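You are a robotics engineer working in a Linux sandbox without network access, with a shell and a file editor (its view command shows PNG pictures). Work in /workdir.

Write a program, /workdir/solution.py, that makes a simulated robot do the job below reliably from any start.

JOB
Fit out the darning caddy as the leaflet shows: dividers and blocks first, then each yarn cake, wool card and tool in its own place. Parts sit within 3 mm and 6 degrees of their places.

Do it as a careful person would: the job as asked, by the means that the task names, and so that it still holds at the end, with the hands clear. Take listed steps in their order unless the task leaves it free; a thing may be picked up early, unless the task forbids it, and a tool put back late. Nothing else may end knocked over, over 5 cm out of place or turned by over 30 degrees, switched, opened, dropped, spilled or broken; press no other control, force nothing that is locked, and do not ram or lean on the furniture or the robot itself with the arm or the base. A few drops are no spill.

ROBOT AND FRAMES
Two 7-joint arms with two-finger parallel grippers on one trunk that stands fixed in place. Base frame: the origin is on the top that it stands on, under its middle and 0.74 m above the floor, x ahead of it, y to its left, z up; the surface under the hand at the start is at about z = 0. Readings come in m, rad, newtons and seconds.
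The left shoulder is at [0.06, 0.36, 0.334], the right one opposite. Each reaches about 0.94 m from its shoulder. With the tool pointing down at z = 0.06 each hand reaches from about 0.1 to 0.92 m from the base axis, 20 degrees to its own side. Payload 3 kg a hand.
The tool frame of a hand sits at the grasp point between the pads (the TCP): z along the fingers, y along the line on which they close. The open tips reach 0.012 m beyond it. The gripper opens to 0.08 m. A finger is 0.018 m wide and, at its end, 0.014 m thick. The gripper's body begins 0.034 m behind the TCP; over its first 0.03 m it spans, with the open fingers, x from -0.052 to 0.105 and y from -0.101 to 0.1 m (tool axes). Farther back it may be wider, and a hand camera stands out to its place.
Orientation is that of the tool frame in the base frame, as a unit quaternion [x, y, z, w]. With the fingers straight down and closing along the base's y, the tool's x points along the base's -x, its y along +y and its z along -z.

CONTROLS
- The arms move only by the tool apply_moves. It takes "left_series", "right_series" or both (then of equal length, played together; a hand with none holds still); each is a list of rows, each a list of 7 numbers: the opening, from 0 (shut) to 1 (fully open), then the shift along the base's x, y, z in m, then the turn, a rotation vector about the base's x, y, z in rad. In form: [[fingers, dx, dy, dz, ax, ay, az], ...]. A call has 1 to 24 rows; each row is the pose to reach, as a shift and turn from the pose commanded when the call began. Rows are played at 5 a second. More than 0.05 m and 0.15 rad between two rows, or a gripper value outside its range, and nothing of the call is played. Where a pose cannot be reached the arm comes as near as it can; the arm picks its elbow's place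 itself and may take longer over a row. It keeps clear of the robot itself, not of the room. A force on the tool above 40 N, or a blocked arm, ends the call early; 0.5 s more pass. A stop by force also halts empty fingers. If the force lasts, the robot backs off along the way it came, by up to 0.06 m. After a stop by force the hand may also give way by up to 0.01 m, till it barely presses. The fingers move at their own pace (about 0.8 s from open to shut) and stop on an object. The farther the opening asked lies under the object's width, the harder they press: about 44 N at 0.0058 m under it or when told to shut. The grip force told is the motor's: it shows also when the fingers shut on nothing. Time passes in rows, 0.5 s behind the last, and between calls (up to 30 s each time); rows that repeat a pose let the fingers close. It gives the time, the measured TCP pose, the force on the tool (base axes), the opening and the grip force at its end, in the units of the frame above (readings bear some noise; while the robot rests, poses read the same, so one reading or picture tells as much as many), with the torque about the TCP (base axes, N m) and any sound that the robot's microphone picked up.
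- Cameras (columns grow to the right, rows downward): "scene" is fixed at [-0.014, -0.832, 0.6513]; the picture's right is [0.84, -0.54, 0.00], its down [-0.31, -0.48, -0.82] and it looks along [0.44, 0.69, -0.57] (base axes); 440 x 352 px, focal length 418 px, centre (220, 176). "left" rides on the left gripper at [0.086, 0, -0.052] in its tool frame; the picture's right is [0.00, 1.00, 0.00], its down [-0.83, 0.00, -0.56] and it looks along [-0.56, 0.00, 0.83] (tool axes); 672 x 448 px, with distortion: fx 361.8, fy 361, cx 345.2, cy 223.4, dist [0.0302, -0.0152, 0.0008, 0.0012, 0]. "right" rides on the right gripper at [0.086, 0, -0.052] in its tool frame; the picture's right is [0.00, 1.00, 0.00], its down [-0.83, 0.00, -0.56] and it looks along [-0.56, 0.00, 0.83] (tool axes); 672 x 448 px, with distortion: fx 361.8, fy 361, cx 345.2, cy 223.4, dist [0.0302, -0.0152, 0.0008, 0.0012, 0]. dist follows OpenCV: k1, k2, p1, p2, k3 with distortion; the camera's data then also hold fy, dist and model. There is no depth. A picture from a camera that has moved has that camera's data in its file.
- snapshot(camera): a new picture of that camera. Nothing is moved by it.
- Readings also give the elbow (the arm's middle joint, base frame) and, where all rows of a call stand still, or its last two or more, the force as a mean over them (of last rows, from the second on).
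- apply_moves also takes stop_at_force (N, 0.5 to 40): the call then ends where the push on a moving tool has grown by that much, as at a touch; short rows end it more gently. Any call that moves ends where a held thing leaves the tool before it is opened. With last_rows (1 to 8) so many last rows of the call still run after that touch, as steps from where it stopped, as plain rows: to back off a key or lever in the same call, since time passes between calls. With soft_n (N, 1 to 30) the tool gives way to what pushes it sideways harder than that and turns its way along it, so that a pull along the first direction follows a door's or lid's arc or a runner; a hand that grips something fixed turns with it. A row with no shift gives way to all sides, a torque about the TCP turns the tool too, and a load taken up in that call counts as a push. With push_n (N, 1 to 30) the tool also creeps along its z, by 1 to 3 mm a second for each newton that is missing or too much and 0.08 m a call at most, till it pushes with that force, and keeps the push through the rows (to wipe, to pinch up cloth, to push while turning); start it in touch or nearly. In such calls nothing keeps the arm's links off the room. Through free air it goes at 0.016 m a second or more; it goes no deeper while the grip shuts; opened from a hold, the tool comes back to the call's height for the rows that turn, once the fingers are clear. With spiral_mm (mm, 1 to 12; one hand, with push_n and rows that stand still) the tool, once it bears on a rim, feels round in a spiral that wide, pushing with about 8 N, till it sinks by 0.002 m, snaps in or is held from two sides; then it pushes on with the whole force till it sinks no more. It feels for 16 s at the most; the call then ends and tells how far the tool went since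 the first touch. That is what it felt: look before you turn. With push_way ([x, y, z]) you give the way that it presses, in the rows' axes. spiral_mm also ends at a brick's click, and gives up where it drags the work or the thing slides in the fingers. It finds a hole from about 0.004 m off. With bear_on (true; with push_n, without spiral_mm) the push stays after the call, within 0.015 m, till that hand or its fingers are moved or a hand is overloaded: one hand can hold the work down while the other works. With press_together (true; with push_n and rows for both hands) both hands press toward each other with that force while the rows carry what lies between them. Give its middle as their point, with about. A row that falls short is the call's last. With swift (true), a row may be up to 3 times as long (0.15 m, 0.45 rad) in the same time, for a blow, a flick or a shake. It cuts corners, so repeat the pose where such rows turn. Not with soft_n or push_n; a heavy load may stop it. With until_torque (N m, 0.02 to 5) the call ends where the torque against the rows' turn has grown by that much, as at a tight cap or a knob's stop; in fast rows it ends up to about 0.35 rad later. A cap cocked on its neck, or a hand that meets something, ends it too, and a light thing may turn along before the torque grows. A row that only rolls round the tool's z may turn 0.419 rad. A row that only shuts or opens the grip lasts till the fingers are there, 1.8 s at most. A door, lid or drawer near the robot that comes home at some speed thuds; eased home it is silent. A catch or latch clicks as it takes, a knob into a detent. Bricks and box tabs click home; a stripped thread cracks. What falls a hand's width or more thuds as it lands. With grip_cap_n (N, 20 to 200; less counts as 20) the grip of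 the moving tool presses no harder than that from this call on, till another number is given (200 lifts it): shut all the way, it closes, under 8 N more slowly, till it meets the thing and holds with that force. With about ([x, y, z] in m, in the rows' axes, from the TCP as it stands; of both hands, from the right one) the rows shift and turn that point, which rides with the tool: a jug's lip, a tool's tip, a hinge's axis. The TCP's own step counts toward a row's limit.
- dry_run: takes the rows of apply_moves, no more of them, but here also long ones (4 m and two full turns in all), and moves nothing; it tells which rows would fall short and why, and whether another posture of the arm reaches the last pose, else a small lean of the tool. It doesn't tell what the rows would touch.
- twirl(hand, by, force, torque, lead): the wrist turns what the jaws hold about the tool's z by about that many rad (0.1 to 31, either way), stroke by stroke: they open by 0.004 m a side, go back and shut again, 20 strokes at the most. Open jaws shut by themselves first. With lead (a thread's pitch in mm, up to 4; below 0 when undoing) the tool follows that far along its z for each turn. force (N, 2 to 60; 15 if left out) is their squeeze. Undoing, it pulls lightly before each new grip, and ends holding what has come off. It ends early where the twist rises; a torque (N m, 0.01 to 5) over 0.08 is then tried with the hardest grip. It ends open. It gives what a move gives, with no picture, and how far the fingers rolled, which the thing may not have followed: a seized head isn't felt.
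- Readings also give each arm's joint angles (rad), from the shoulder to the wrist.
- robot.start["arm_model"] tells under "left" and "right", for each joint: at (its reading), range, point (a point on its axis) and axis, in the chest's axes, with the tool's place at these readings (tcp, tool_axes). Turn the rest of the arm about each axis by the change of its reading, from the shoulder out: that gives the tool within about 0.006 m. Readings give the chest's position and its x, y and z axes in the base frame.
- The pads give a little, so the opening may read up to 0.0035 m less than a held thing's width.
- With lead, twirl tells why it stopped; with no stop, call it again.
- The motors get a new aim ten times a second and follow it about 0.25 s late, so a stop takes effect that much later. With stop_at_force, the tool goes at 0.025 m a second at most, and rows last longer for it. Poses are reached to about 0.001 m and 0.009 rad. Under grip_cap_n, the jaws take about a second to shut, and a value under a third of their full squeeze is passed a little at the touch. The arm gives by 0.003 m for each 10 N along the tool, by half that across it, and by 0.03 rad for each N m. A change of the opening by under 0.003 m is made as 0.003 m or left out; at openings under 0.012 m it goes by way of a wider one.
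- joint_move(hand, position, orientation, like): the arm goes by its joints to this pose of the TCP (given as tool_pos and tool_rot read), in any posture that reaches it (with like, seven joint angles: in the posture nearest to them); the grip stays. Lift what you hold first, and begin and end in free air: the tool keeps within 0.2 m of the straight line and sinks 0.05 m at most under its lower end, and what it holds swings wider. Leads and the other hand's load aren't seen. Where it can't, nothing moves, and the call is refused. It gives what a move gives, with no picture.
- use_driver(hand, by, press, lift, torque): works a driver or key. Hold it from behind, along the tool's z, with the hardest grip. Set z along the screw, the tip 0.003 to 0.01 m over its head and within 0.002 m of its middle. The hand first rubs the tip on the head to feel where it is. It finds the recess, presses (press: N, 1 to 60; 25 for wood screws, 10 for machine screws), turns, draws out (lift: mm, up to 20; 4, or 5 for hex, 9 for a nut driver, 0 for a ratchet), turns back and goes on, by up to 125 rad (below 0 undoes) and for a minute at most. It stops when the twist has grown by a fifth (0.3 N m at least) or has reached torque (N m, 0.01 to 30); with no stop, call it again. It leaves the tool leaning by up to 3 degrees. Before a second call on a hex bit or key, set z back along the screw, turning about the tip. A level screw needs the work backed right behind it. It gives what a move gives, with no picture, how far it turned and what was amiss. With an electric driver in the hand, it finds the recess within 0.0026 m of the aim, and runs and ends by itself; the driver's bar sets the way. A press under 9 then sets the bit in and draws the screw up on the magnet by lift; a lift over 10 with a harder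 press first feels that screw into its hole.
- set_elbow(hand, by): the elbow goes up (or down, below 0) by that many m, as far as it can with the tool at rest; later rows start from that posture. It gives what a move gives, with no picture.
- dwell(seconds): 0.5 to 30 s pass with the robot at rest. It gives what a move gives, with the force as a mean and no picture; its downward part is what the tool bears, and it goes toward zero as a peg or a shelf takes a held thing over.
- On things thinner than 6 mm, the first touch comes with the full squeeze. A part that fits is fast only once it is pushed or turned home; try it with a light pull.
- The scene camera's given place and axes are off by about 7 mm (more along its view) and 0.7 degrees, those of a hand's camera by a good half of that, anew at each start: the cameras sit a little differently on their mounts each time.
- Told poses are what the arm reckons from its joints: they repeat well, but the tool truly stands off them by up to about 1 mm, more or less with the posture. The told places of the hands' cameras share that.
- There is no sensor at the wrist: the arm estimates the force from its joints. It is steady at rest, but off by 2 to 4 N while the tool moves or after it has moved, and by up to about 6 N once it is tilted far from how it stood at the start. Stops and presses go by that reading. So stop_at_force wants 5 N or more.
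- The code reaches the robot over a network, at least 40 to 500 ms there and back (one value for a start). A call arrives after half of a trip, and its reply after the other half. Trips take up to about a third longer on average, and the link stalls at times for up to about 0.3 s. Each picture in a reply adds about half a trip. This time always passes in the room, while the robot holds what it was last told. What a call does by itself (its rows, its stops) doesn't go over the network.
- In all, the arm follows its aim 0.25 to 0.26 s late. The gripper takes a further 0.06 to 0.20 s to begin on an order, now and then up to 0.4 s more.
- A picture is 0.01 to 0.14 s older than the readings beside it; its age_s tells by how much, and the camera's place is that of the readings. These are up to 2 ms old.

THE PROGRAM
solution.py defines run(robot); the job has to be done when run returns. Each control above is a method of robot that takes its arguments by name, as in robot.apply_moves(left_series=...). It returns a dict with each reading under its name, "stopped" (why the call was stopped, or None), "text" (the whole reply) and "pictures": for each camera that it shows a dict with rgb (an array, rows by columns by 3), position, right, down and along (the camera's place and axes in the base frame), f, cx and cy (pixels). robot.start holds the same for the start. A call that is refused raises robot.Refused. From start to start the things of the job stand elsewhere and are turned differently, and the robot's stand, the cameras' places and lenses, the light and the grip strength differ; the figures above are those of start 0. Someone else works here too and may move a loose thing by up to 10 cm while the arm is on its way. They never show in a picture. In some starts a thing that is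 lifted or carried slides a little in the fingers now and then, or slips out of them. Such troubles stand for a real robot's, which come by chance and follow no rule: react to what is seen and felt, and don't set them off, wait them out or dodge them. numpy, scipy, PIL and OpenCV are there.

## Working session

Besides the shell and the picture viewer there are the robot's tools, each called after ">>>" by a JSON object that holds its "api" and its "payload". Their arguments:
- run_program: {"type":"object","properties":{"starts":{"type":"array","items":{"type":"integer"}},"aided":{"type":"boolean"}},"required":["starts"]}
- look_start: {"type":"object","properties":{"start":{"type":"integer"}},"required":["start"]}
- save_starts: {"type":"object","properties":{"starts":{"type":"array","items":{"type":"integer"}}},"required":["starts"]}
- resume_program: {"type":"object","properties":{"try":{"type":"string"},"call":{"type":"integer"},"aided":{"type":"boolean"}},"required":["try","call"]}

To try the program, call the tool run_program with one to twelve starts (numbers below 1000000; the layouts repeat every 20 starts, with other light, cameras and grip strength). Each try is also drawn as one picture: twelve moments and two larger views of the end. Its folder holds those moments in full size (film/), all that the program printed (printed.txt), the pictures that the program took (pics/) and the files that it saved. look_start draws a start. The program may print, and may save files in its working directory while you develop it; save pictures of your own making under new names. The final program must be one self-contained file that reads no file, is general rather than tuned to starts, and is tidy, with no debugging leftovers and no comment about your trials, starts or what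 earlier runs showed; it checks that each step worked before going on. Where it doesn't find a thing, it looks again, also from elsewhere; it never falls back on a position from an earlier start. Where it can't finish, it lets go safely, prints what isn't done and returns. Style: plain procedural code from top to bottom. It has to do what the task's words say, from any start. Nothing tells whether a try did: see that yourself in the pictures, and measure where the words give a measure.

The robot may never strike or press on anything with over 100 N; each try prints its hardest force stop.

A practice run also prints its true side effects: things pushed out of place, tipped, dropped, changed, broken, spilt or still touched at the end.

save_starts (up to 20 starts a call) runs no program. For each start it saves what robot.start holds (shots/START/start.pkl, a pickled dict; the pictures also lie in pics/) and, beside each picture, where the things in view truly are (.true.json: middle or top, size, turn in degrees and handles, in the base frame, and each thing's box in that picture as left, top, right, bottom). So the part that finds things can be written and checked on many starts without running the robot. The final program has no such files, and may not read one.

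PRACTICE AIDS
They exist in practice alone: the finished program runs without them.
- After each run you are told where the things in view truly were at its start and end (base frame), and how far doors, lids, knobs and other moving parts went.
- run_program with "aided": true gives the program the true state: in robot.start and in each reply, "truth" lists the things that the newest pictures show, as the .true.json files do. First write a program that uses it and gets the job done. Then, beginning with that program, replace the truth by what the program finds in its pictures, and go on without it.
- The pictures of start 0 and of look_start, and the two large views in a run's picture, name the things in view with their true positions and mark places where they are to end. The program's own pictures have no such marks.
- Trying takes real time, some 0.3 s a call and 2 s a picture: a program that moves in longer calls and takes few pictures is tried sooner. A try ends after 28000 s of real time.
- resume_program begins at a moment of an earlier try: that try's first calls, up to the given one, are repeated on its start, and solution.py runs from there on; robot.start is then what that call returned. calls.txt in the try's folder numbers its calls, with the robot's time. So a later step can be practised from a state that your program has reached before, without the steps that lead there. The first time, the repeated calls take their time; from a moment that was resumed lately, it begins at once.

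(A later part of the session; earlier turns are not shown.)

```bash
cd /workdir && cat src/p5_job.py
```

```text
# ---------------------------------------------------------------- choosing a grip

# The ways to take each kind: the width in the fingers, the spot on the part (x, z), and the axis they close along.
GRIPS = {"long divider": [(4, 0, 42, "y"), (40, 0, 47, "x")],
         "short divider": [(4, 0, 41, "y"), (4, 17, 32, "y"), (4, -17, 32, "y"), (25, 0, 47, "x")],
         "block": [(54, 0, 44, "y"), (58, 0, 44, "x")],
         "cake": [(49, 0, 44.5, "y")], "mushroom": [(19, 0, 66, "y")], "card": [(3, 0, 64, "y")],
         "tool": [(12, 0, 57, "y")], "needle case": [(16, 0, 65, "y")]}
# The same for parts that lie, and how far under the spot the finger tips may go.
LYING_GRIPS = {
    "long divider": [(40, 0, 43, "x", -0.5), *[(30, x, 15, "z", -0.5) for x in (-70, -45, 45, 70)]],
    "short divider": [(25, 0, 42, "x", -0.5), *[(30, x, 15, "z", -0.5) for x in (-50, -26, 26, 50)]],
    "card": [(44, 0, 54, "x", 0.8), (44, 0, 12, "x", 0.8), (62, 0, 31, "z", 0.8), (3, 0, 60, "y", 6)],
    "block": [(54, 0, 28, "y", -4), (58, 0, 28, "x", -3), (54, 0, 14, "y", 6), (58, 0, 14, "x", 6)],
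    "cake": [(49, 0, 30, "y", 22), (49, 0, 40, "y", 22)],
    "mushroom": [(19, 0, 62, "y", 12), (19, 0, 72, "y", 12), (50, 0, 8, "y", 22)],
    "tool": [(12, 0, 54, "y", 3.5)], "needle case": [(16, 0, 62, "y", 5.5)]}
CLOSING = {"x": (0, 0, 90), "y": (0, 0, 0), "z": (90, 0, 0)}
DROPS = (0, 4, 8, 12, 14)      # how far over its place a part may be let go once it is in
NEARLY_UPRIGHT = pose((0, 0, 4), (0, -15, 0))


def steadied(name):
    """The pose for which a grip is chosen: upright if the part nearly is, a round one with its y level."""
    frame = WORLD[name]
    if tilt_of(name) < 6 or carrier_of(name):
        pivot = (10 if carrier_of(name) else 2 * shape_of(name)["half"][2] - 5) * UP
        return pose(carry(frame, pivot) - pivot) @ spun(bearing(frame[:3, 0]))
    if KIND[name] in ROUND:
        return frame @ spun(bearing(frame[2, :2]))
    return frame


def spin_between(frame, other):
    """The turn about its own z that brings a pose nearest to another."""
    relative = inverse(frame) @ other
    return np.degrees(np.arctan2(relative[1, 0] - relative[0, 1], relative[0, 0] + relative[1, 1]))


def off_floor(tool, depth):
    """A tool pose, drawn up till its finger tips are clear of the floor and at most so deep under where it was."""
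    upward = unit(UP - tool[2, 1] * tool[:3, 1])
    tips = carry(tool, lattice((-9, 9), (-25, 25), [12]))
    needs = [0, *((tool[:3, 3] - tips) @ upward - depth), *((floor_under(tips) + 2.5 - tips[:, 2]) / upward[2])]
    return pose(max(needs) * upward) @ tool


def grips_of(name, start):
    """Tool poses in the frame of a part, each with the width that the fingers meet and its cost."""
    kind, grips = "block" if "block" in name else KIND[name], []
    if not is_lying(start):
        turns = np.arange(0, 360, 7.5 if kind in ROUND else 180)
        for (width, x, z, axis), turn, pitch in itertools.product(GRIPS[kind], turns, range(-40, 41, 10)):
            grip = pose((x, 0, z), CLOSING[axis]) @ tool_pose((0, 0, 0), turn, pitch)
            grips.append((grip, width, abs(pitch) / 20 + (kind in FLAT and axis == "x")))
    if start[2, 2] < 0.9:
        for (width, x, z, axis, depth), turn, pitch in itertools.product(LYING_GRIPS[kind], (0, 180), range(0, 360, 5)):
            tool = start @ pose((x, 0, z), CLOSING[axis]) @ tool_pose((0, 0, 0), turn, pitch)
            if tool[2, 2] < -0.5:
                grips.append((inverse(start) @ off_floor(tool, depth), width, 1.3 + tool[2, 2]))
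                if kind in FLAT and tool[2, 3] > BOARD_TOP + 10:
                    grips.append((inverse(start) @ off_floor(tool, depth + 5), width, 1 + tool[2, 2]))
    return [option for option in grips if (start @ option[0])[2, 2] < -0.5]


def place_of(name):
    """A part's pose as the leaflet has it. A short divider goes a little way along with the long one's notch."""
    holder, place = SEAT[name]
    if KIND[name] == "short divider" and "long divider" in PLACED:
        slack = carry(inverse(WORLD["caddy"]) @ WORLD["long divider"], (place[1, 3], 0, 0)) - place[:3, 3]
        place = pose(np.clip(slack, -0.6, 0.6) * (0.5, 0.5, 0)) @ place
    return WORLD[holder] @ place


def seat_of(name, frame=None):
    """A part's place, in that turn about its axis which looks the same and is nearest to its pose."""
    seat = place_of(name)
    spin = spin_between(seat, WORLD[name] if frame is None else frame)
    if KIND[name] in ROUND:
        return seat @ spun(spin)
    return seat @ spun(180 * (abs(spin) > 90 and KIND[name] != "drilled block"))


def spins_of(name):
    kind = KIND[name]
    return np.arange(0, 360, 7.5) if kind in ROUND else [0] if kind == "drilled block" else [0, 180]


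def room_at(name, points):
    return distances(points + 10 * UP, [solid for other in WORLD if other not in (name, "board")
                                        for solid in solids_of(other)])


def free_spots(name):
    """Points on the open board for a part, well apart from each other, the best first."""
    points = carry(WORLD["board"], lattice(range(-90, 136, 15), range(-390, 391, 15), [0])) * (1, 1, 0)
    points, spots = points + BOARD_TOP * UP, []
    room = room_at(name, points)
    for index in np.argsort(length(points - middle_of(name)) - 6 * np.minimum(room, 120)):
        if room[index] > 50 and all(length(points[index] - other) > 65 for other in [middle_of(name), *spots]):
            spots.append(points[index])
    return spots[:12]


def finger_room(tool, width, spares, cloud):
    """The cost of having open fingers round a part there, and the opening that suits."""
    for cost, spare in enumerate(spares):
        opening = float(np.clip(width + spare, 12.5, FULL_OPENING))
        gap = hand_gap(tool, opening, cloud, 8)
        if gap > 1.2:
            return 0.5 * cost + (8 - gap) / 8, opening
    return np.inf, None


def effort(side, tool, cloud):
    """The cost of bringing a hand to a pose; endless if the arm cannot, or if its wrist has no room."""
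    load = strain(side, tool)
    if load > 1.1 or not wrist_is_clear(side, tool, cloud):
        return np.inf
    crossing = max(0, -OUTWARD[side] * tool[1, 3]) / 250
    cramp = max(0, 160 - wrist_of(side, tool)[0]) / 20
    return max(1.5 * load, 9 * load - 4.5) + crossing + cramp + abs(polar(side, tool)[3]) / 400


def alike(first, second):
    change = inverse(first) @ second
    return length(turn_of(change)) < 12 and length(change[:3, 3]) < 50


def takings(side, name, start, grips):
    """The ways in which a hand can take a part in a pose."""
    cloud = world_cloud([name])
    own = carry(start, shape_of(name)["cloud"])
    for grip, width, grip_cost in grips:
        cost = effort(side, start @ grip, cloud)
        if cost < np.inf and hand_gap(start @ grip, width + 7, own) > 0.3:
            room_cost, opening = finger_room(start @ grip, width, (24, 14, 7), cloud)
            misses = sum((miss["name"], miss["side"]) == (name, side) and alike(miss["grip"], grip) for miss in MISSES)
            if room_cost < np.inf:
                yield {"name": name, "side": side, "start": start, "grip": grip, "width": width, "opening": opening,
                       "cost": cost + room_cost + grip_cost + misses}


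def ending(side, tool, width, drops, cloud):
    """What it costs a hand to let go in a pose, how far above it that has to be, and the opening."""
    load = effort(side, tool, cloud)
    for drop in drops if load < np.inf else []:
        cost, release = finger_room(raised(tool, drop), width, (14, 8, 4), cloud)
        if cost < np.inf:
            return load + cost + drop / 4, drop, release
    return np.inf, None, None


def plans_for(name, goals, final):
    """All ways to take a part and let it go at one of the goals (pose and cost), the best first."""
    cloud, start = world_cloud([name]), steadied(name)
    options = [taking for side in HANDS for taking in takings(side, name, start, grips_of(name, start))]
    plans, endings = [], {}
    for taking, (goal, goal_cost) in itertools.product(options, goals):
        tool = goal @ taking["grip"]
        key = (taking["side"], *np.round(tool.ravel(), 2))
        if key not in endings:
            endings[key] = ending(taking["side"], tool, taking["width"], DROPS if final else (0,), cloud)
        cost, drop, release = endings[key]
        plans.append({**taking, "cost": taking["cost"] + cost + goal_cost, "goal": goal, "drop": drop,
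                      "release": release, "final": final})
    return sorted((plan for plan in plans if plan["cost"] < np.inf), key=lambda plan: plan["cost"])


def seated_goals(name):
    keeps_turn = KIND[name] in IN_STANDS and "divider" not in name
    return [(seat_of(name) @ spun(spin), keeps_turn * (spin != 0)) for spin in spins_of(name)]


def standing_goals(name, spots):
    """A round part that lies may be let go a little short of upright: it rights itself."""
    stances = [(np.eye(4), 0), (NEARLY_UPRIGHT, 1)][:1 + (KIND[name] in ROUND and is_lying(WORLD[name]))]
    return [(pose(spot) @ spun(spin) @ stance, 0.05 * rank + cost)
            for stance, cost in stances for rank, spot in enumerate(spots) for spin in range(0, 360, 30)]


def lying_goals(name):
    """Poses on the open board from which a hand can seat a slim part, or stand up any other."""
    cloud, spots, goals = world_cloud([name]), free_spots(name), []
    ends = seated_goals(name) if KIND[name] in SLIM else standing_goals(name, spots[:2])
    rests = resting(name, fallen_tilts(name)[:1 + ("block" in name)], [0], [0])
    for lying in [rest @ spun(spin) for rest in rests for spin in (0, 180)[KIND[name] in ROUND:]]:
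        grips = [option for spot in spots[:1] for option in grips_of(name, pose(spot) @ lying)]
        useful = {side: [(grip, width, cost) for grip, width, cost in grips
                         if any(ending(side, end @ grip, width, (0, 8), cloud)[0] < 6 for end, _ in ends)]
                  for side in HANDS}
        for spot, yaw in itertools.product(spots, range(0, 360, 30)):
            goal = pose(spot) @ spun(yaw) @ lying
            costs = [taking["cost"] for side in HANDS for taking in takings(side, name, goal, useful[side])]
            if costs and part_gap(name, raised(goal, 10)) > 9:
                goals.append((goal, min(costs) + 3 / len(costs)))
    return sorted(goals, key=lambda goal: goal[1])[:60]


def rounds_of_plans(name):
    """First the plans that seat a part, then those that stand it up on the board, then those that lay it handier.

    Only the parts that hardly stand alone go straight from lying to their places.
    """
    if KIND[name] in IN_STANDS or not is_lying(WORLD[name]):
        yield plans_for(name, seated_goals(name), True)
    if KIND[name] not in SLIM:
        yield plans_for(name, standing_goals(name, free_spots(name)), False)
    if tilt_of(name) > 25:
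        yield plans_for(name, lying_goals(name), False)


def without_flaw(robot, plans):
    """Ask the robot about the first plan; if it falls short, leave out all plans with the same flaw."""
    side, take, leave = plans[0]["side"], *(plans[0][end] @ plans[0]["grip"] for end in ("start", "goal"))
    stops = [HANDS[side]["aim"], raised(take, 110), take, raised(take, 110), raised(leave, 110), leave]
    way = [from_polar(side, row) for first, last in zip(stops, stops[1:])
           for row in np.linspace(polar(side, first), polar(side, last), 5)[1:]]
    make_way(robot, side, way)
    for end, tool, count in (("start", take, 12), ("goal", leave, 20)):
        if not reachable(robot, side, way[:count]):
            return [plan for plan in plans if plan["side"] != side or not alike(plan[end] @ plan["grip"], tool)]
    return plans


def choose_plan(robot, name):
    """The best plan that the robot itself finds within its reach."""
    if any(is_wound(side) for side in HANDS):
        park_both(robot)
    for plans in rounds_of_plans(name):
        while plans:
            plan, plans = plans[0], without_flaw(robot, plans)
            if plans and plans[0] is plan:
                return plan
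    raise RuntimeError(f"neither hand can take the {name} as it lies")


# ---------------------------------------------------------------- taking a part

def still_there(view, name):
    """Measure a loose part, and its stand, afresh in a close view; tells whether it is where it was thought to be."""
    known, stand, kind = dict(WORLD), carrier_of(name), KIND[name]
    if not stand or polish([view], stand, (3, 3, 1.2, 0.1, 0.1, 1.5)) > 1.5 * SURE:
        frames, play = [WORLD[name]], (2, 2, 1, 2, 2, 4) if tilt_of(name) > 3 else (2, 2, 0.2, 0.2, 0.2, 3)
        if stand and kind in FLAT:
            frames += [steadied(name) @ turned(np.eye(4), (lean, 0, 0), 5 * UP) for lean in (-4, 0, 4)]
            play = (0.7, 1.5, 0.2, 2.5, 0.2, 0.3)
        elif stand:
            play = (1, 1, 0.2, 1, 1, 3)
        least = SURE if kind == "card" else 0.55 * CERTAIN[kind]
        if best_of([view], name, frames, play) > least and length(WORLD[name][:3, 3] - known[name][:3, 3]) < 10:
            return True
    WORLD.update(known)
    return False


def approach(robot, name, plan):
    """Look at a part from just above it; gives the hand's pose for taking it, or None if there is no room."""
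    side, planned = plan["side"], plan["start"] @ plan["grip"]
    HANDS[side]["fingers"] = max(plan["opening"], 30)
    travel(robot, side, raised(planned, 50))
    set_fingers(robot, side, plan["opening"])
    view = take_view(robot, side)
    if not still_there(view, name):
        raise RuntimeError(f"the {name} is not where it was")
    follow_changes([view], [other for other in SEAT if KIND[other] not in IN_STANDS])
    moved = steadied(name) @ spun(spin_between(steadied(name), plan["start"]) * (KIND[name] in ROUND)) @ plan["grip"]
    target = pose(moved[:3, 3], turn_of(moved @ inverse(planned)) * UP) @ pose(-planned[:3, 3]) @ planned
    return target if hand_gap(target, plan["opening"], world_cloud([name])) > 0.3 else None


def take(robot, name, plan, target):
    side, hand = plan["side"], HANDS[plan["side"]]
    glide(robot, side, raised(target, 30), 10)
    if not glide(robot, side, target, 4, stop_at_force=9):
        raise RuntimeError(f"the fingers met something on their way to the {name}")
    if KIND[name] in IN_STANDS and is_lying(WORLD[name]):
        glide(robot, side, raised(target, -4.5), 0.7, stop_at_force=5)
    set_fingers(robot, side, 0, grip_cap_n=30)
    if not plan["width"] - 3.5 < hand["opening"] < plan["width"] + 4 or hand["opening"] < 1:
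        raise RuntimeError(f"the fingers did not close on the {name}")
    hand.update(holds=name, width=plan["width"], grasp=inverse(plan["grip"]), plan=plan)
    WORLD[name] = hand["tool"] @ hand["grasp"]
    glide(robot, side, raised(hand["aim"], 30), 5)


# ---------------------------------------------------------------- putting a part in its place

IN_HAND_PLAY = (2.5, 0.8, 2.5, 1, 3, 0.5)
SLIDING_PLAYS = (IN_HAND_PLAY, (3, 0.8, 7, 2, 4, 0.5), (7, 0.8, 7, 1, 5, 0.5), (4, 0.8, 5, 2, 12, 0.5))
SWINGING_PLAY = (6, 0.8, 6, 1, 7, 0.5)
TRACKING_PLAY = (0.8, 0.4, 0.8, 0.6, 1.5, 0.3)
SEATED_PLAY = (1.5, 1.5, 1.5, 2.5, 2.5, 0.7)
# How well the foot of each kind is lined up before it goes down.
FINE = {"long divider": 0.6, "short divider": 0.6, "slotted block": 0.8, "drilled block": 0.8, "cake": 0.8,
        "mushroom": 0.8, "card": 0.6, "tool": 0.45, "needle case": 0.45}
# How far a part may seem to sit aside, too high and askew. Only cakes and the mushroom have room to stand off;
# all else is right once it is down in its place.
LEEWAY = {**dict.fromkeys(FINE, (4.5, 2.8, 8)), **dict.fromkeys(SLIM, (6, 4.5, 10)),
          "cake": (2.1, 2.8, 5), "mushroom": (2.1, 2.8, 5)}


def foot_offsets(name):
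    """For the corners of a part's foot: how far they are from their places, in the axes of the place."""
    half = shape_of(name)["half"] * (0.3 if KIND[name] in ROUND else 1)
    corners = lattice((-half[0], half[0]), (-half[1], half[1]), [0])
    return carry(inverse(seat_of(name)) @ WORLD[name], corners) - corners


def doubt(views, name):
    """How unsure the foot of a part would remain after fitting it to these views."""
    knowledge = np.eye(6) / 9
    for view in views:
        seen = seen_edges(view, name)
        if seen:
            levers = leverage(seen, WORLD[name]) * seen["weight"][:, None]
            knowledge += levers.T @ levers / 6
    return np.sqrt(np.diag(inverse(knowledge))[:5] @ (1, 1, 0.3, 0.3, 0.3))


def post_watcher(robot, view, name):
    """Bring the free hand to where its camera best adds to the view of the hand that holds a part."""
    holder, side = HANDS[view["side"]], OTHER[view["side"]]
    hand, cloud = HANDS[side], world_cloud()
    point = (WORLD[name][:3, 3] + seat_of(name)[:3, 3]) / 2 + 5 * UP
    hands = hand_solids(holder["tool"], holder["opening"], 1.5)
    options = []
    for tool in [hand["aim"], *viewpoints(side, point, 290, (-25, -10)), *viewpoints(side, point, 350, (-25,))]:
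        if strain(side, tool) < 0.6 and arms_gap(side, tool) > 35 and is_free(side, tool, cloud):
            planned = {**view, "side": side, "told": tool @ hand["mount"], "error": np.eye(4),
                       "hands": hands + hand_solids(tool, FULL_OPENING, 1.5, "fingers")}
            cost = doubt([view, planned], name) + 0.1 * doubt([planned], "caddy") + 0.03 * effort(side, tool, cloud)
            options.append((cost * (0.92 if tool is hand["aim"] else 1), tool))
    for _, tool in sorted(options, key=lambda option: option[0])[:10]:
        if tool is hand["aim"] and hand["fingers"] == FULL_OPENING:
            return
        hand["fingers"] = FULL_OPENING
        way = route(side, tool)
        if min(arms_gap(side, step) for step in way) > 20 and reachable(robot, side, way):
            play(robot, side, way)
            return rest(robot)


def settle(views, name, plays, swings=()):
    """Fit a part within the first of the plays; within another one, or swung round, if that suits much better."""
    frame, results = WORLD[name], []
    for play, swing in [*itertools.product(plays, [0]), *itertools.product([SWINGING_PLAY], swings)]:
        if swing and max(score for score, _ in results) > 0.75 * CERTAIN[KIND[name]]:
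            break
        WORLD[name] = frame
        nudge(name, frame_of(name), (0, 0, 0, 0, swing, 0))
        score = [refine(views, name, play) for _ in range(1 + bool(swing))][-1]
        results.append((score - 0.08 * bool(results), WORLD[name]))
    WORLD[name] = max(results, key=lambda result: result[0])[1]


def measure(robot, side, name, *plays):
    """Fit a part and the things that take it to new views of both hands; gives the part's support."""
    views = [take_view(robot, side), take_view(robot, OTHER[side])]
    if in_view(views[1:], "caddy"):
        known = dict(WORLD)
        polish(views[1:], "caddy", (2, 2, 1, 0.1, 0.1, 0.3))
        blame_view(views[1], "caddy", known)
    settle(views, name, plays, (-40, -20, 20, 40))
    plays = {"caddy": (1.5, 1.5, 0.8, 0.15, 0.15, 0.7), name: plays[0]}
    if SEAT[name][0] != "caddy":
        plays[SEAT[name][0]] = (0.5, 0.5, 0.2, 0.2, 0.2, 0.7)
    elif KIND[name] == "short divider":
        plays["long divider"] = (0.3, 0.3, 0.2, 0.5, 0.5, 0.2)
    fit(views, plays, exact=(side,))
    if HANDS[side]["holds"]:
        HANDS[side]["grasp"] = inverse(HANDS[side]["tool"]) @ WORLD[name]
    return support(views, name)


def rim_height(name):
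    """How far above its place a part comes to the narrow part of its way in."""
    seat = seat_of(name)
    narrow = max(1.6, part_gap(name, raised(seat, 8)) + 0.6)
    return next(height for height in range(60, 7, -1) if part_gap(name, raised(seat, height)) < narrow) - 1


def line_up(robot, side, name, height):
    """Hold a part right over its place, at a height."""
    for _ in range(4):
        shift_hand(robot, side, raised(seat_of(name), height) @ inverse(WORLD[name]))
        if measure(robot, side, name, TRACKING_PLAY, *SLIDING_PLAYS[:2]) < 0.4 * SURE:
            raise RuntimeError(f"the {name} is not to be seen in the fingers")
        offsets = foot_offsets(name)
        if np.abs(offsets[:, :2]).max() < FINE[KIND[name]] and np.ptp(offsets[:, 2]) < 1.5:
            return


def wiggle(robot, side, name, size):
    """Feel round in growing circles, with the push that the hand has."""
    aim, foot = HANDS[side]["aim"], WORLD[name][:3, 3]
    twist = 0 if KIND[name] in ROUND else np.degrees(0.7 * size / shape_of(name)["half"][0])
    play(robot, side, [pose(size * share * heading(67 * step))
                       @ turned(aim, twist * share * np.sin(0.45 * step) * UP, foot)
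                       for step, share in enumerate([*np.linspace(0.4, 1, 19), 0.5, 0, 0])])


def lower(robot, side, name, height, step, **options):
    glide(robot, side, raised(HANDS[side]["aim"], height - foot_offsets(name)[:, 2].mean()), step, **options)


def enter(robot, side, name, rim):
    """Lower a part that is lined up past the rim of its place; tells whether it was seen to go in."""
    lower(robot, side, name, rim - 3, 0.8)
    for size in (0, 1.0, 1.6):
        if size:
            wiggle(robot, side, name, size)
        rest(robot, 0.5)
        measure(robot, side, name, TRACKING_PLAY, IN_HAND_PLAY)
        if foot_offsets(name)[:, 2].max() < rim - 1.2:
            return True
    return False


def sink(robot, side, name, height):
    """Lower a part that has gone in to a height over its place; tells whether it got there."""
    for size in (0, 1.0, 1.6):
        if size:
            glide(robot, side, raised(HANDS[side]["aim"], -2), 1)
            wiggle(robot, side, name, size)
            rest(robot, 0.5)
            measure(robot, side, name, TRACKING_PLAY, IN_HAND_PLAY)
        lower(robot, side, name, height, 2, stop_at_force=8)
        if foot_offsets(name)[:, 2].mean() < height + 4.5:
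            return True
    return False


def insert(robot, name, plan):
    side, hand = plan["side"], HANDS[plan["side"]]
    goal, rim = seat_of(name, plan["goal"]), rim_height(name)
    view = look_from(robot, side, raised(goal, rim + 65) @ inverse(hand["grasp"]))
    if polish([view], "caddy", (2, 2, 0.3, 0.05, 0.05, 1)) < 2 * SURE:
        raise RuntimeError("the caddy is not where it was")
    glide(robot, side, raised(seat_of(name), rim + 22) @ inverse(hand["grasp"]), 10)
    post_watcher(robot, take_view(robot, side), name)
    for _ in range(3):
        if measure(robot, side, name, *SLIDING_PLAYS) < 0.5 * SURE:
            raise RuntimeError(f"the {name} is not to be seen in the fingers")
        tool = seat_of(name) @ inverse(hand["grasp"])
        if not alike(tool, plan["goal"] @ plan["grip"]):
            cost, plan["drop"], plan["release"] = ending(side, tool, hand["width"], DROPS, world_cloud([name]))
            if cost == np.inf:
                put_back(robot, name)
                raise RuntimeError(f"the hand has no room to put the {name} in as it holds it")
        glide(robot, side, raised(tool, rim + 10), 3)
        line_up(robot, side, name, rim + 3)
        if enter(robot, side, name, rim) and sink(robot, side, name, plan["drop"]):
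            return
        lower(robot, side, name, rim + 12, 3)
        rest(robot)
    raise RuntimeError(f"the {name} does not go into its place")


def set_down(robot, name, goal):
    """Lower a held part onto a pose till it touches. The hand makes up for a slip only if it has room for that."""
    side = holder_of(name)
    hand, tool = HANDS[side], goal @ HANDS[side]["plan"]["grip"]
    travel(robot, side, raised(tool, 50))
    rest(robot)
    settle([take_view(robot, side)], name, SLIDING_PLAYS)
    hand["grasp"] = inverse(hand["tool"]) @ WORLD[name]
    if ending(side, goal @ inverse(hand["grasp"]), hand["width"], (0, 4), world_cloud([name]))[0] < np.inf:
        tool = goal @ inverse(hand["grasp"])
    glide(robot, side, raised(tool, 35), 4)
    glide(robot, side, raised(tool, -4), 1.5, stop_at_force=6)


def let_go(robot, side, opening):
    hand = HANDS[side]
    hand["holds"] = None
    set_fingers(robot, side, opening)
    glide(robot, side, raised(hand["aim"], 25), 5)
    glide(robot, side, raised(hand["aim"], 30), 15)
    rest(robot)


def tick_off(name):
    """Count a part as done if it has been found sitting as it should."""
    error, middle = inverse(seat_of(name)) @ WORLD[name], shape_of(name)["middle"]
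    offset = carry(error, middle) - middle
    if np.all(np.less((length(offset[:2]), offset[2], length(turn_of(error))), LEEWAY[KIND[name]])):
        WORLD[name] = place_of(name) if KIND[name] in SLIM else WORLD[name] @ inverse(seat_of(name)) @ place_of(name)
        PLACED.append(name)


def check_place(robot, side, name):
    """Look at a part that has been let go in its place."""
    WORLD[name] = place_of(name)
    if measure(robot, side, name, SEATED_PLAY, (2, 2, 7, 4, 4, 2)) < 0.6 * SURE:
        raise RuntimeError(f"the {name} is not to be seen in its place")
    tick_off(name)


# ---------------------------------------------------------------- the job

def move_part(robot, name):
    """Take a part, unless it is held already, and bring it to its place or stand it up on the board."""
    if not holder_of(name):
        MISSES.append(choose_plan(robot, name))
        target = approach(robot, name, MISSES[-1])
        if target is None:
            return
        take(robot, name, MISSES[-1], target)
    plan = HANDS[holder_of(name)]["plan"]
    if plan["final"]:
        insert(robot, name, plan)
    else:
        set_down(robot, name, plan["goal"])
    let_go(robot, plan["side"], plan["release"])
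    if plan["final"]:
        check_place(robot, plan["side"], name)
    elif not confirm(robot, name):
        raise RuntimeError(f"the {name} is not to be seen where it was put down")


def back_off(robot):
    """Lift both hands clear of whatever they are near; empty fingers that are shut open a little first."""
    for side, hand in HANDS.items():
        if not hand["holds"] and hand["fingers"] == 0:
            set_fingers(robot, side, max(hand["opening"] + 6, 12.5))
        if hand["aim"][2, 3] < 170:
            glide(robot, side, raised(hand["aim"], 55), 6)


def put_back(robot, name):
    """Return a held part to where it was taken from."""
    plan = HANDS[holder_of(name)]["plan"]
    set_down(robot, name, plan["start"])
    let_go(robot, plan["side"], plan["opening"])


def empty_hands(robot):
    back_off(robot)
    for hand in HANDS.values():
        if hand["holds"]:
            put_back(robot, hand["holds"])


def fit_part(robot, name):
    """Work on one part until it has been seen in its place; tells whether that came about."""
    trouble = name not in WORLD
    for attempt in range(10):
        try:
            if trouble:
                back_off(robot)
                if holder_of(name) and attempt % 3 == 0:
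                    put_back(robot, name)
                if not look_again(robot, name):
                    raise RuntimeError(f"the {name} is not to be found")
                if not holder_of(name):
                    tick_off(name)
            trouble = False
            if name not in PLACED:
                move_part(robot, name)
        except (RuntimeError, robot.Refused) as error:
            print(f"Trouble with the {name}: {error}.")
            trouble = True
        if name in PLACED:
            return True
    empty_hands(robot)
    return False


def fit_all(robot):
    """Dividers and blocks go in one by one; any later part that cannot be fitted gets another turn at the end."""
    if all(fit_part(robot, step[0]) for step in FITTINGS):
        for name, *_ in CONTENTS * 2:
            if name not in PLACED:
                fit_part(robot, name)


def run(robot):
    for state in (WORLD, PLACED, MISSES):
        state.clear()
    HANDS.update({side: {"holds": None, "fix": np.eye(4), "gains": np.ones(3)} for side in OTHER})
    note(robot.start)
    for side, hand in HANDS.items():
        hand.update(aim=hand["tool"], fingers=FULL_OPENING,
                    mount=inverse(hand["tool"]) @ told_camera(robot.start["pictures"][side]))
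    try:
        survey(robot)
        fit_all(robot)
        park_both(robot)
    except (RuntimeError, robot.Refused) as error:
        print(f"Stopped: {error}.")
    missing = [name for name in SEAT if name not in PLACED]
    print(f"Not done: {', '.join(missing)}." if missing else "All parts are in their places.")
```

```bash
cd /workdir && cat shift.py && cat src/dev.py && cat drop.py late.py && cat build.py
```

```text
_T["limit"] = 6
_S = {"rng": None, "done": set()}
def _rng():
    if _S["rng"] is None: _S["rng"] = np.random.default_rng(int(abs(HANDS["left"]["fix"][0, 3]) * 1e4))
    return _S["rng"]
def _mislead(name, most, turn):
    rng = _rng(); known = dict(WORLD); riders = with_riders(name)
    for _ in range(60):
        change = (*(rng.uniform(12, most) * heading(rng.uniform(0, 360))), 0, 0, rng.uniform(-turn, turn))
        nudge(name, frame_of(name), np.array(change))
        pts = carry(WORLD[name], shape_of(name)["cloud"][::3])
        if floor_under(pts).min() > 0 and distances(pts, [s for o in WORLD if o not in riders + ["board"] for s in solids_of(o)]).min() > 6:
            return _log("NOTE mislead", name, _r(change, 0))
        WORLD.update(known)
_cp = choose_plan
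def choose_plan(robot, name):
    rng = _rng()
    if name not in _S["done"]:
        _S["done"].add(name); home = carrier_of(name)
        if not home and rng.random() < 0.45: _mislead(name, 100, 40)
        if home and rng.random() < 0.15: _mislead(home, 100, 15)
        others = [o for o in SEAT if o in WORLD and o not in PLACED and o != name and not carrier_of(o)]
        if others and rng.random() < 0.15: _mislead(others[rng.integers(len(others))], 100, 40)
        if rng.random() < 0.08: _mislead("caddy", 60, 10)
    return _cp(robot, name)


# ================= development wrapper
import pickle as _pk, time as _time, traceback as _tb, os as _os
_T = {"t": 0, "n": 0, "f": open("trace.txt", "w"), "views": [], "last": None, "v": 0}
def _log(*a):
    print(f"[{_T['n']} {_T['t']:.0f}s]", *a, file=_T["f"], flush=True)
def _show(T): return f"[{T[0,3]:.1f} {T[1,3]:.1f} {T[2,3]:.1f} yaw {bearing(T[:3,0]):.1f} tilt {angle_between(T[:3,2],UP):.1f}]"
def _r(a, n=1): return np.round(np.asarray(a, float), n).tolist()
class _Robot:
    def __init__(s, r): s._r = r; s.start = r.start; s.Refused = r.Refused
    def __getattr__(s, k):
        f = getattr(s._r, k)
        def g(**kw):
            r = f(**kw); _T["n"] += 1
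            if "t" in r: _T["t"] = r["t"]
            ex = " | ".join(l for l in r["text"].split("\n") if not l.startswith(("left_", "right_", "chest", "t:", "left joints", "right joints")) and "so far" not in l)
            if k != "snapshot" and ex.strip() and (k != "dry_run" or "fall short" in ex): _log("  reply", k, ex[:260])
            if "truth" in r: _T["truth"] = r["truth"]
            return r
        return g
def _wrap(name, before=None, after=None):
    f = globals()[name]
    def g(*a, **k):
        if before: before(*a, **k)
        r = f(*a, **k)
        if after: after(r, *a, **k)
        return r
    globals()[name] = g
def _state():
    return dict(MISSES=list(MISSES), WORLD=dict(WORLD), HANDS={s: {k: v for k, v in h.items() if k != "view"} for s, h in HANDS.items()}, PLACED=list(PLACED))
_take_view = take_view
def take_view(robot, side):
    v = _take_view(robot, side); v["id"] = _T["v"]; _T["v"] += 1; v["call"] = _T["n"]; _T["views"].append(v)
    _T["views"] = _T["views"][-(22 if _T["v"] < 23 else 3):]
    _pk.dump({**{k: v[k] for k in ("side", "lens", "told", "hands", "id", "call")}, "jpg": cv2.imencode(".jpg", v["rgb"].round().astype(np.uint8), [1, 98, cv2.IMWRITE_JPEG_SAMPLING_FACTOR, cv2.IMWRITE_JPEG_SAMPLING_FACTOR_444])[1], "before": _state()}, _T["vf"])
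    return v
def _mark(tag, ids=None):
    vs = [v for v in _T["views"] if ids is None or v["id"] in ids]
    _pk.dump({"tag": tag, "ids": ids, "errors": {v["id"]: v["error"] for v in vs}, "call": _T["n"], **_state()}, _T["vf"]); _T["vf"].flush()
_T["vf"] = open("views.pkl", "wb")
def _a_measure(r, robot, side, name, *a, **k):
    o = foot_offsets(name); h = HANDS[side]; ids = [_T["v"] - 2, _T["v"] - 1]
    _log(f"  meas v{ids[0]} s={r:.2f} dx={o[:,0].mean():.2f} dy={_r(o[[0,3],1],2)} z={_r(o[[0,3],2])} tilt={tilt_of(name):.1f} F={_r(h['force'])} lag={_r(h['tool'][:3,3]-h['aim'][:3,3])} op={h['opening']:.1f} cad={_r(WORLD['caddy'][:3,3])},{bearing(WORLD['caddy'][:3,0]):.2f}" + (f" gr={_r(inverse(h['grasp'])[:3,3])}" if h["holds"] else ""))
    _mark("measure " + name, ids)
_wrap("measure", after=_a_measure)
_wrap("choose_plan", after=lambda p, robot, name: _log("PLAN", name, _show(WORLD[name]), p["side"], f"cost {p['cost']:.1f} open {p['opening']} rel {p['release']} drop {p['drop']} final {p['final']} grip {_r(p['grip'][:3,3])} pitch {angle_between(p['grip'][:3,2],-UP):.0f} take {_r(polar(p['side'], steadied(name) @ p['grip']),0)} leave {_r(polar(p['side'], p['goal'] @ p['grip']),0)}"))
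_wrap("find", after=lambda r, views, name, *a, **k: _log("  find", name, bool(r), _show(WORLD[name]) if r else "", f"{support(views, name):.2f}" if r else "", "v", views[0].get("id") if views else None, len(views)))
_wrap("still_there", after=lambda r, view, name: (_log("  still", name, r, _show(WORLD[name]), f"v{view['id']} s={support([view], name):.2f}"), _mark("still " + name, [view["id"]])))
_wrap("survey", after=lambda r, robot: (_mark("survey"), _log("fix", [_r([*h["fix"][:3, 3], *turn_of(h["fix"])], 2) for h in HANDS.values()], _show(WORLD["caddy"]))))
_wrap("take", after=lambda r, robot, name, plan, target: _log("  took op", HANDS[plan["side"]]["opening"]))
_wrap("wiggle", before=lambda robot, side, name, size: _log("  wiggle", size))
_wrap("sink", after=lambda r, robot, side, name, height: _log("  sunk", r, height, _r(foot_offsets(name)[:, 2].mean()), "F", _r(HANDS[side]["force"])))
_wrap("rim_height", after=lambda r, name: _log("  rim", r))
_wrap("post_watcher", after=lambda r, robot, view, name: _log("  watcher", _r(HANDS[OTHER[view["side"]]]["tool"][:3, 3], 0), _r(polar(OTHER[view["side"]], HANDS[OTHER[view["side"]]]["tool"])[3:], 0)))
_wrap("fit_part", before=lambda robot, name: (_pk.dump(_state(), open(f"state_{_T['n']}.pkl", "wb")), _log("PART", name)), after=lambda r, robot, name: _log("DONE" if r else "FAILED", name, f"cpu {_time.process_time():.0f}"))
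_settle = settle
def settle(views, name, plays, *a):
    f = WORLD[name]; _settle(views, name, plays, *a); d = inverse(f) @ WORLD[name]
    if plays == SLIDING_PLAYS: _log(f"  grasp v{views[0]['id']} s={support(views, name):.2f} moved {_r(d[:3,3])} {_r(turn_of(d))}")
    if len(views) == 1: _mark("grasp " + name, [views[0]["id"]])
_print = print
def print(*a, **k):
    if "file" not in k:
        _log("PRINT", *a)
        if str(a[0]).startswith("Trouble"):
            key = a[0].split(":")[0]; _T[key] = _T.get(key, 0) + 1
            if _T[key] >= _T.get("limit", 4): raise KeyError("too many troubles")
    _print(*a, **k)
_run = run
def run(robot):
    try:
        _run(_Robot(robot))
    except Exception:
        _log(_tb.format_exc()); _print(_tb.format_exc()[-300:])
    _mark("end"); _log("END cpu", round(_time.process_time()), "MB", __import__("resource").getrusage(0).ru_maxrss // 1024)

def _truth_near(name):
    ts = [t for t in _T.get("truth", []) if isinstance(t, dict) and KIND[name].split()[-1] in t["name"].replace("hook", "tool").replace("pick", "tool")]
    if not ts or name not in WORLD: return ""
    t = min(ts, key=lambda t: length(1000 * np.array(t["centre"]) - middle_of(name)))
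    return f"truth d={_r(1000 * np.array(t['centre']) - middle_of(name), 0)} tilt {t['tilt']}"
def _note(tag): return lambda r, robot, name: (_log("NOTE", tag, name, r, _r(middle_of(name), 0) if r else "", f"tilt {tilt_of(name):.0f}" if r else "", _T.get("truth_near", lambda n: "")(name)), _pk.dump(_state(), open(f"state_{_T['n']}.pkl", "wb")))
_wrap("look_again", after=_note("again")); _wrap("confirm", after=_note("confirm"))
_wrap("park_both", before=lambda robot: _log("NOTE both", [_r(h["joints"][:3]) for h in HANDS.values()]) if WORLD else 0, after=lambda r, robot: _log("  joints", [_r(h["joints"][:3]) for h in HANDS.values()]))
_wrap("approach", after=lambda r, robot, name, plan: r is None and _log("NOTE no room"))
_wrap("find_caddy", after=lambda r, views: _log("  find caddy", bool(r), _show(WORLD["caddy"]) if r else "", f"{r:.2f}", "v"))
_polish = polish
def polish(views, name, play):
    r = _polish(views, name, play)
    if name == "caddy" and play[2] == 0.3: _log(f"  caddy check {r:.2f}")
    return r

def _truth_near(name):
    ts = [t for t in _T.get("truth", []) if isinstance(t, dict) and KIND[name].split()[-1] in t["name"].replace("hook", "tool").replace("pick", "tool")]
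    if not ts or name not in WORLD: return ""
    t = min(ts, key=lambda t: length(1000 * np.array(t["centre"]) - middle_of(name)))
    return f"truth d={_r(1000 * np.array(t['centre']) - middle_of(name), 0)} tilt {t['tilt']}"
_T["truth_near"] = _truth_near
_T["limit"] = 5
_D = {"done": set(), "rng": None}
_insert = insert
def insert(robot, name, plan):
    if _D["rng"] is None: _D["rng"] = np.random.default_rng(int(abs(HANDS["left"]["fix"][0, 3]) * 1e4))
    rng = _D["rng"]
    if name not in _D["done"] and rng.random() < _T.get("share", {}).get(KIND[name], 0):
        side = plan["side"]; hand = HANDS[side]
        way = route(side, raised(seat_of(name, plan["goal"]), 52) @ inverse(hand["grasp"]))
        make_way(robot, side, way); way = route(side, raised(seat_of(name, plan['goal']), 52) @ inverse(hand['grasp']))
        u = rng.random()
        k = 0 if u < 0.5 else int(rng.integers(1, 5)) if u < 0.85 else int(rng.integers(4, max(5, len(way) - 4)))
        _D["done"].add(name); _log("NOTE drop at row", k, "of", len(way), _r(way[k][:3, 3], 0))
        if k: play(robot, side, way[:k])
        hand["fingers"] = min(80, hand["width"] + 8); hand["holds"] = None
        play(robot, side, [hand["aim"]] * 2 + way[k:k + 2]); rest(robot); hand["fingers"] = 0
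        raise RuntimeError(f"the {name} was dropped for a test")
    _D["done"].add(name)
    _insert(robot, name, plan)
_T["share"] = {"card": 0.55, "tool": 0.45, "needle case": 0.5, "mushroom": 0.5, "cake": 0.15}
import glob,sys,base64,zlib
src=''.join(open(f).read() for f in sorted(glob.glob('/workdir/src/p[0-9]_*.py')))
if len(sys.argv)<2 or sys.argv[1]!='final':
    src+=open('/workdir/src/dev.py').read()
    for extra in sys.argv[1:]:
        if extra.endswith('.pkl'):
            b=base64.b64encode(zlib.compress(open(extra,'rb').read())).decode()
            src+=f"""
import base64 as _b, zlib as _z
def survey(robot):
    s = _pk.loads(_z.decompress(_b.b64decode("{b}")))
    WORLD.update(s["WORLD"]); HANDS.update(s["HANDS"]); PLACED[:] = s["PLACED"]
_RI = _Robot.__init__
def _init(s, r):
    _RI(s, r); s.start = dict(r.dwell(seconds=0.5)); s.start["pictures"] = dict.fromkeys(OTHER, dict(position=[0,0,0], right=[1,0,0], down=[0,1,0], along=[0,0,1]))
    _T["n"] = {int(extra.split('_')[-1][:-4])+1}
_Robot.__init__ = _init
_fp = fit_part
def fit_part(robot, name): return name in PLACED or _fp(robot, name)
"""
        else: src+=open(extra).read()
compile(src,'solution.py','exec')
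open('/workdir/solution.py','w').write(src);print(len(src.split('\n')),'lines')
```

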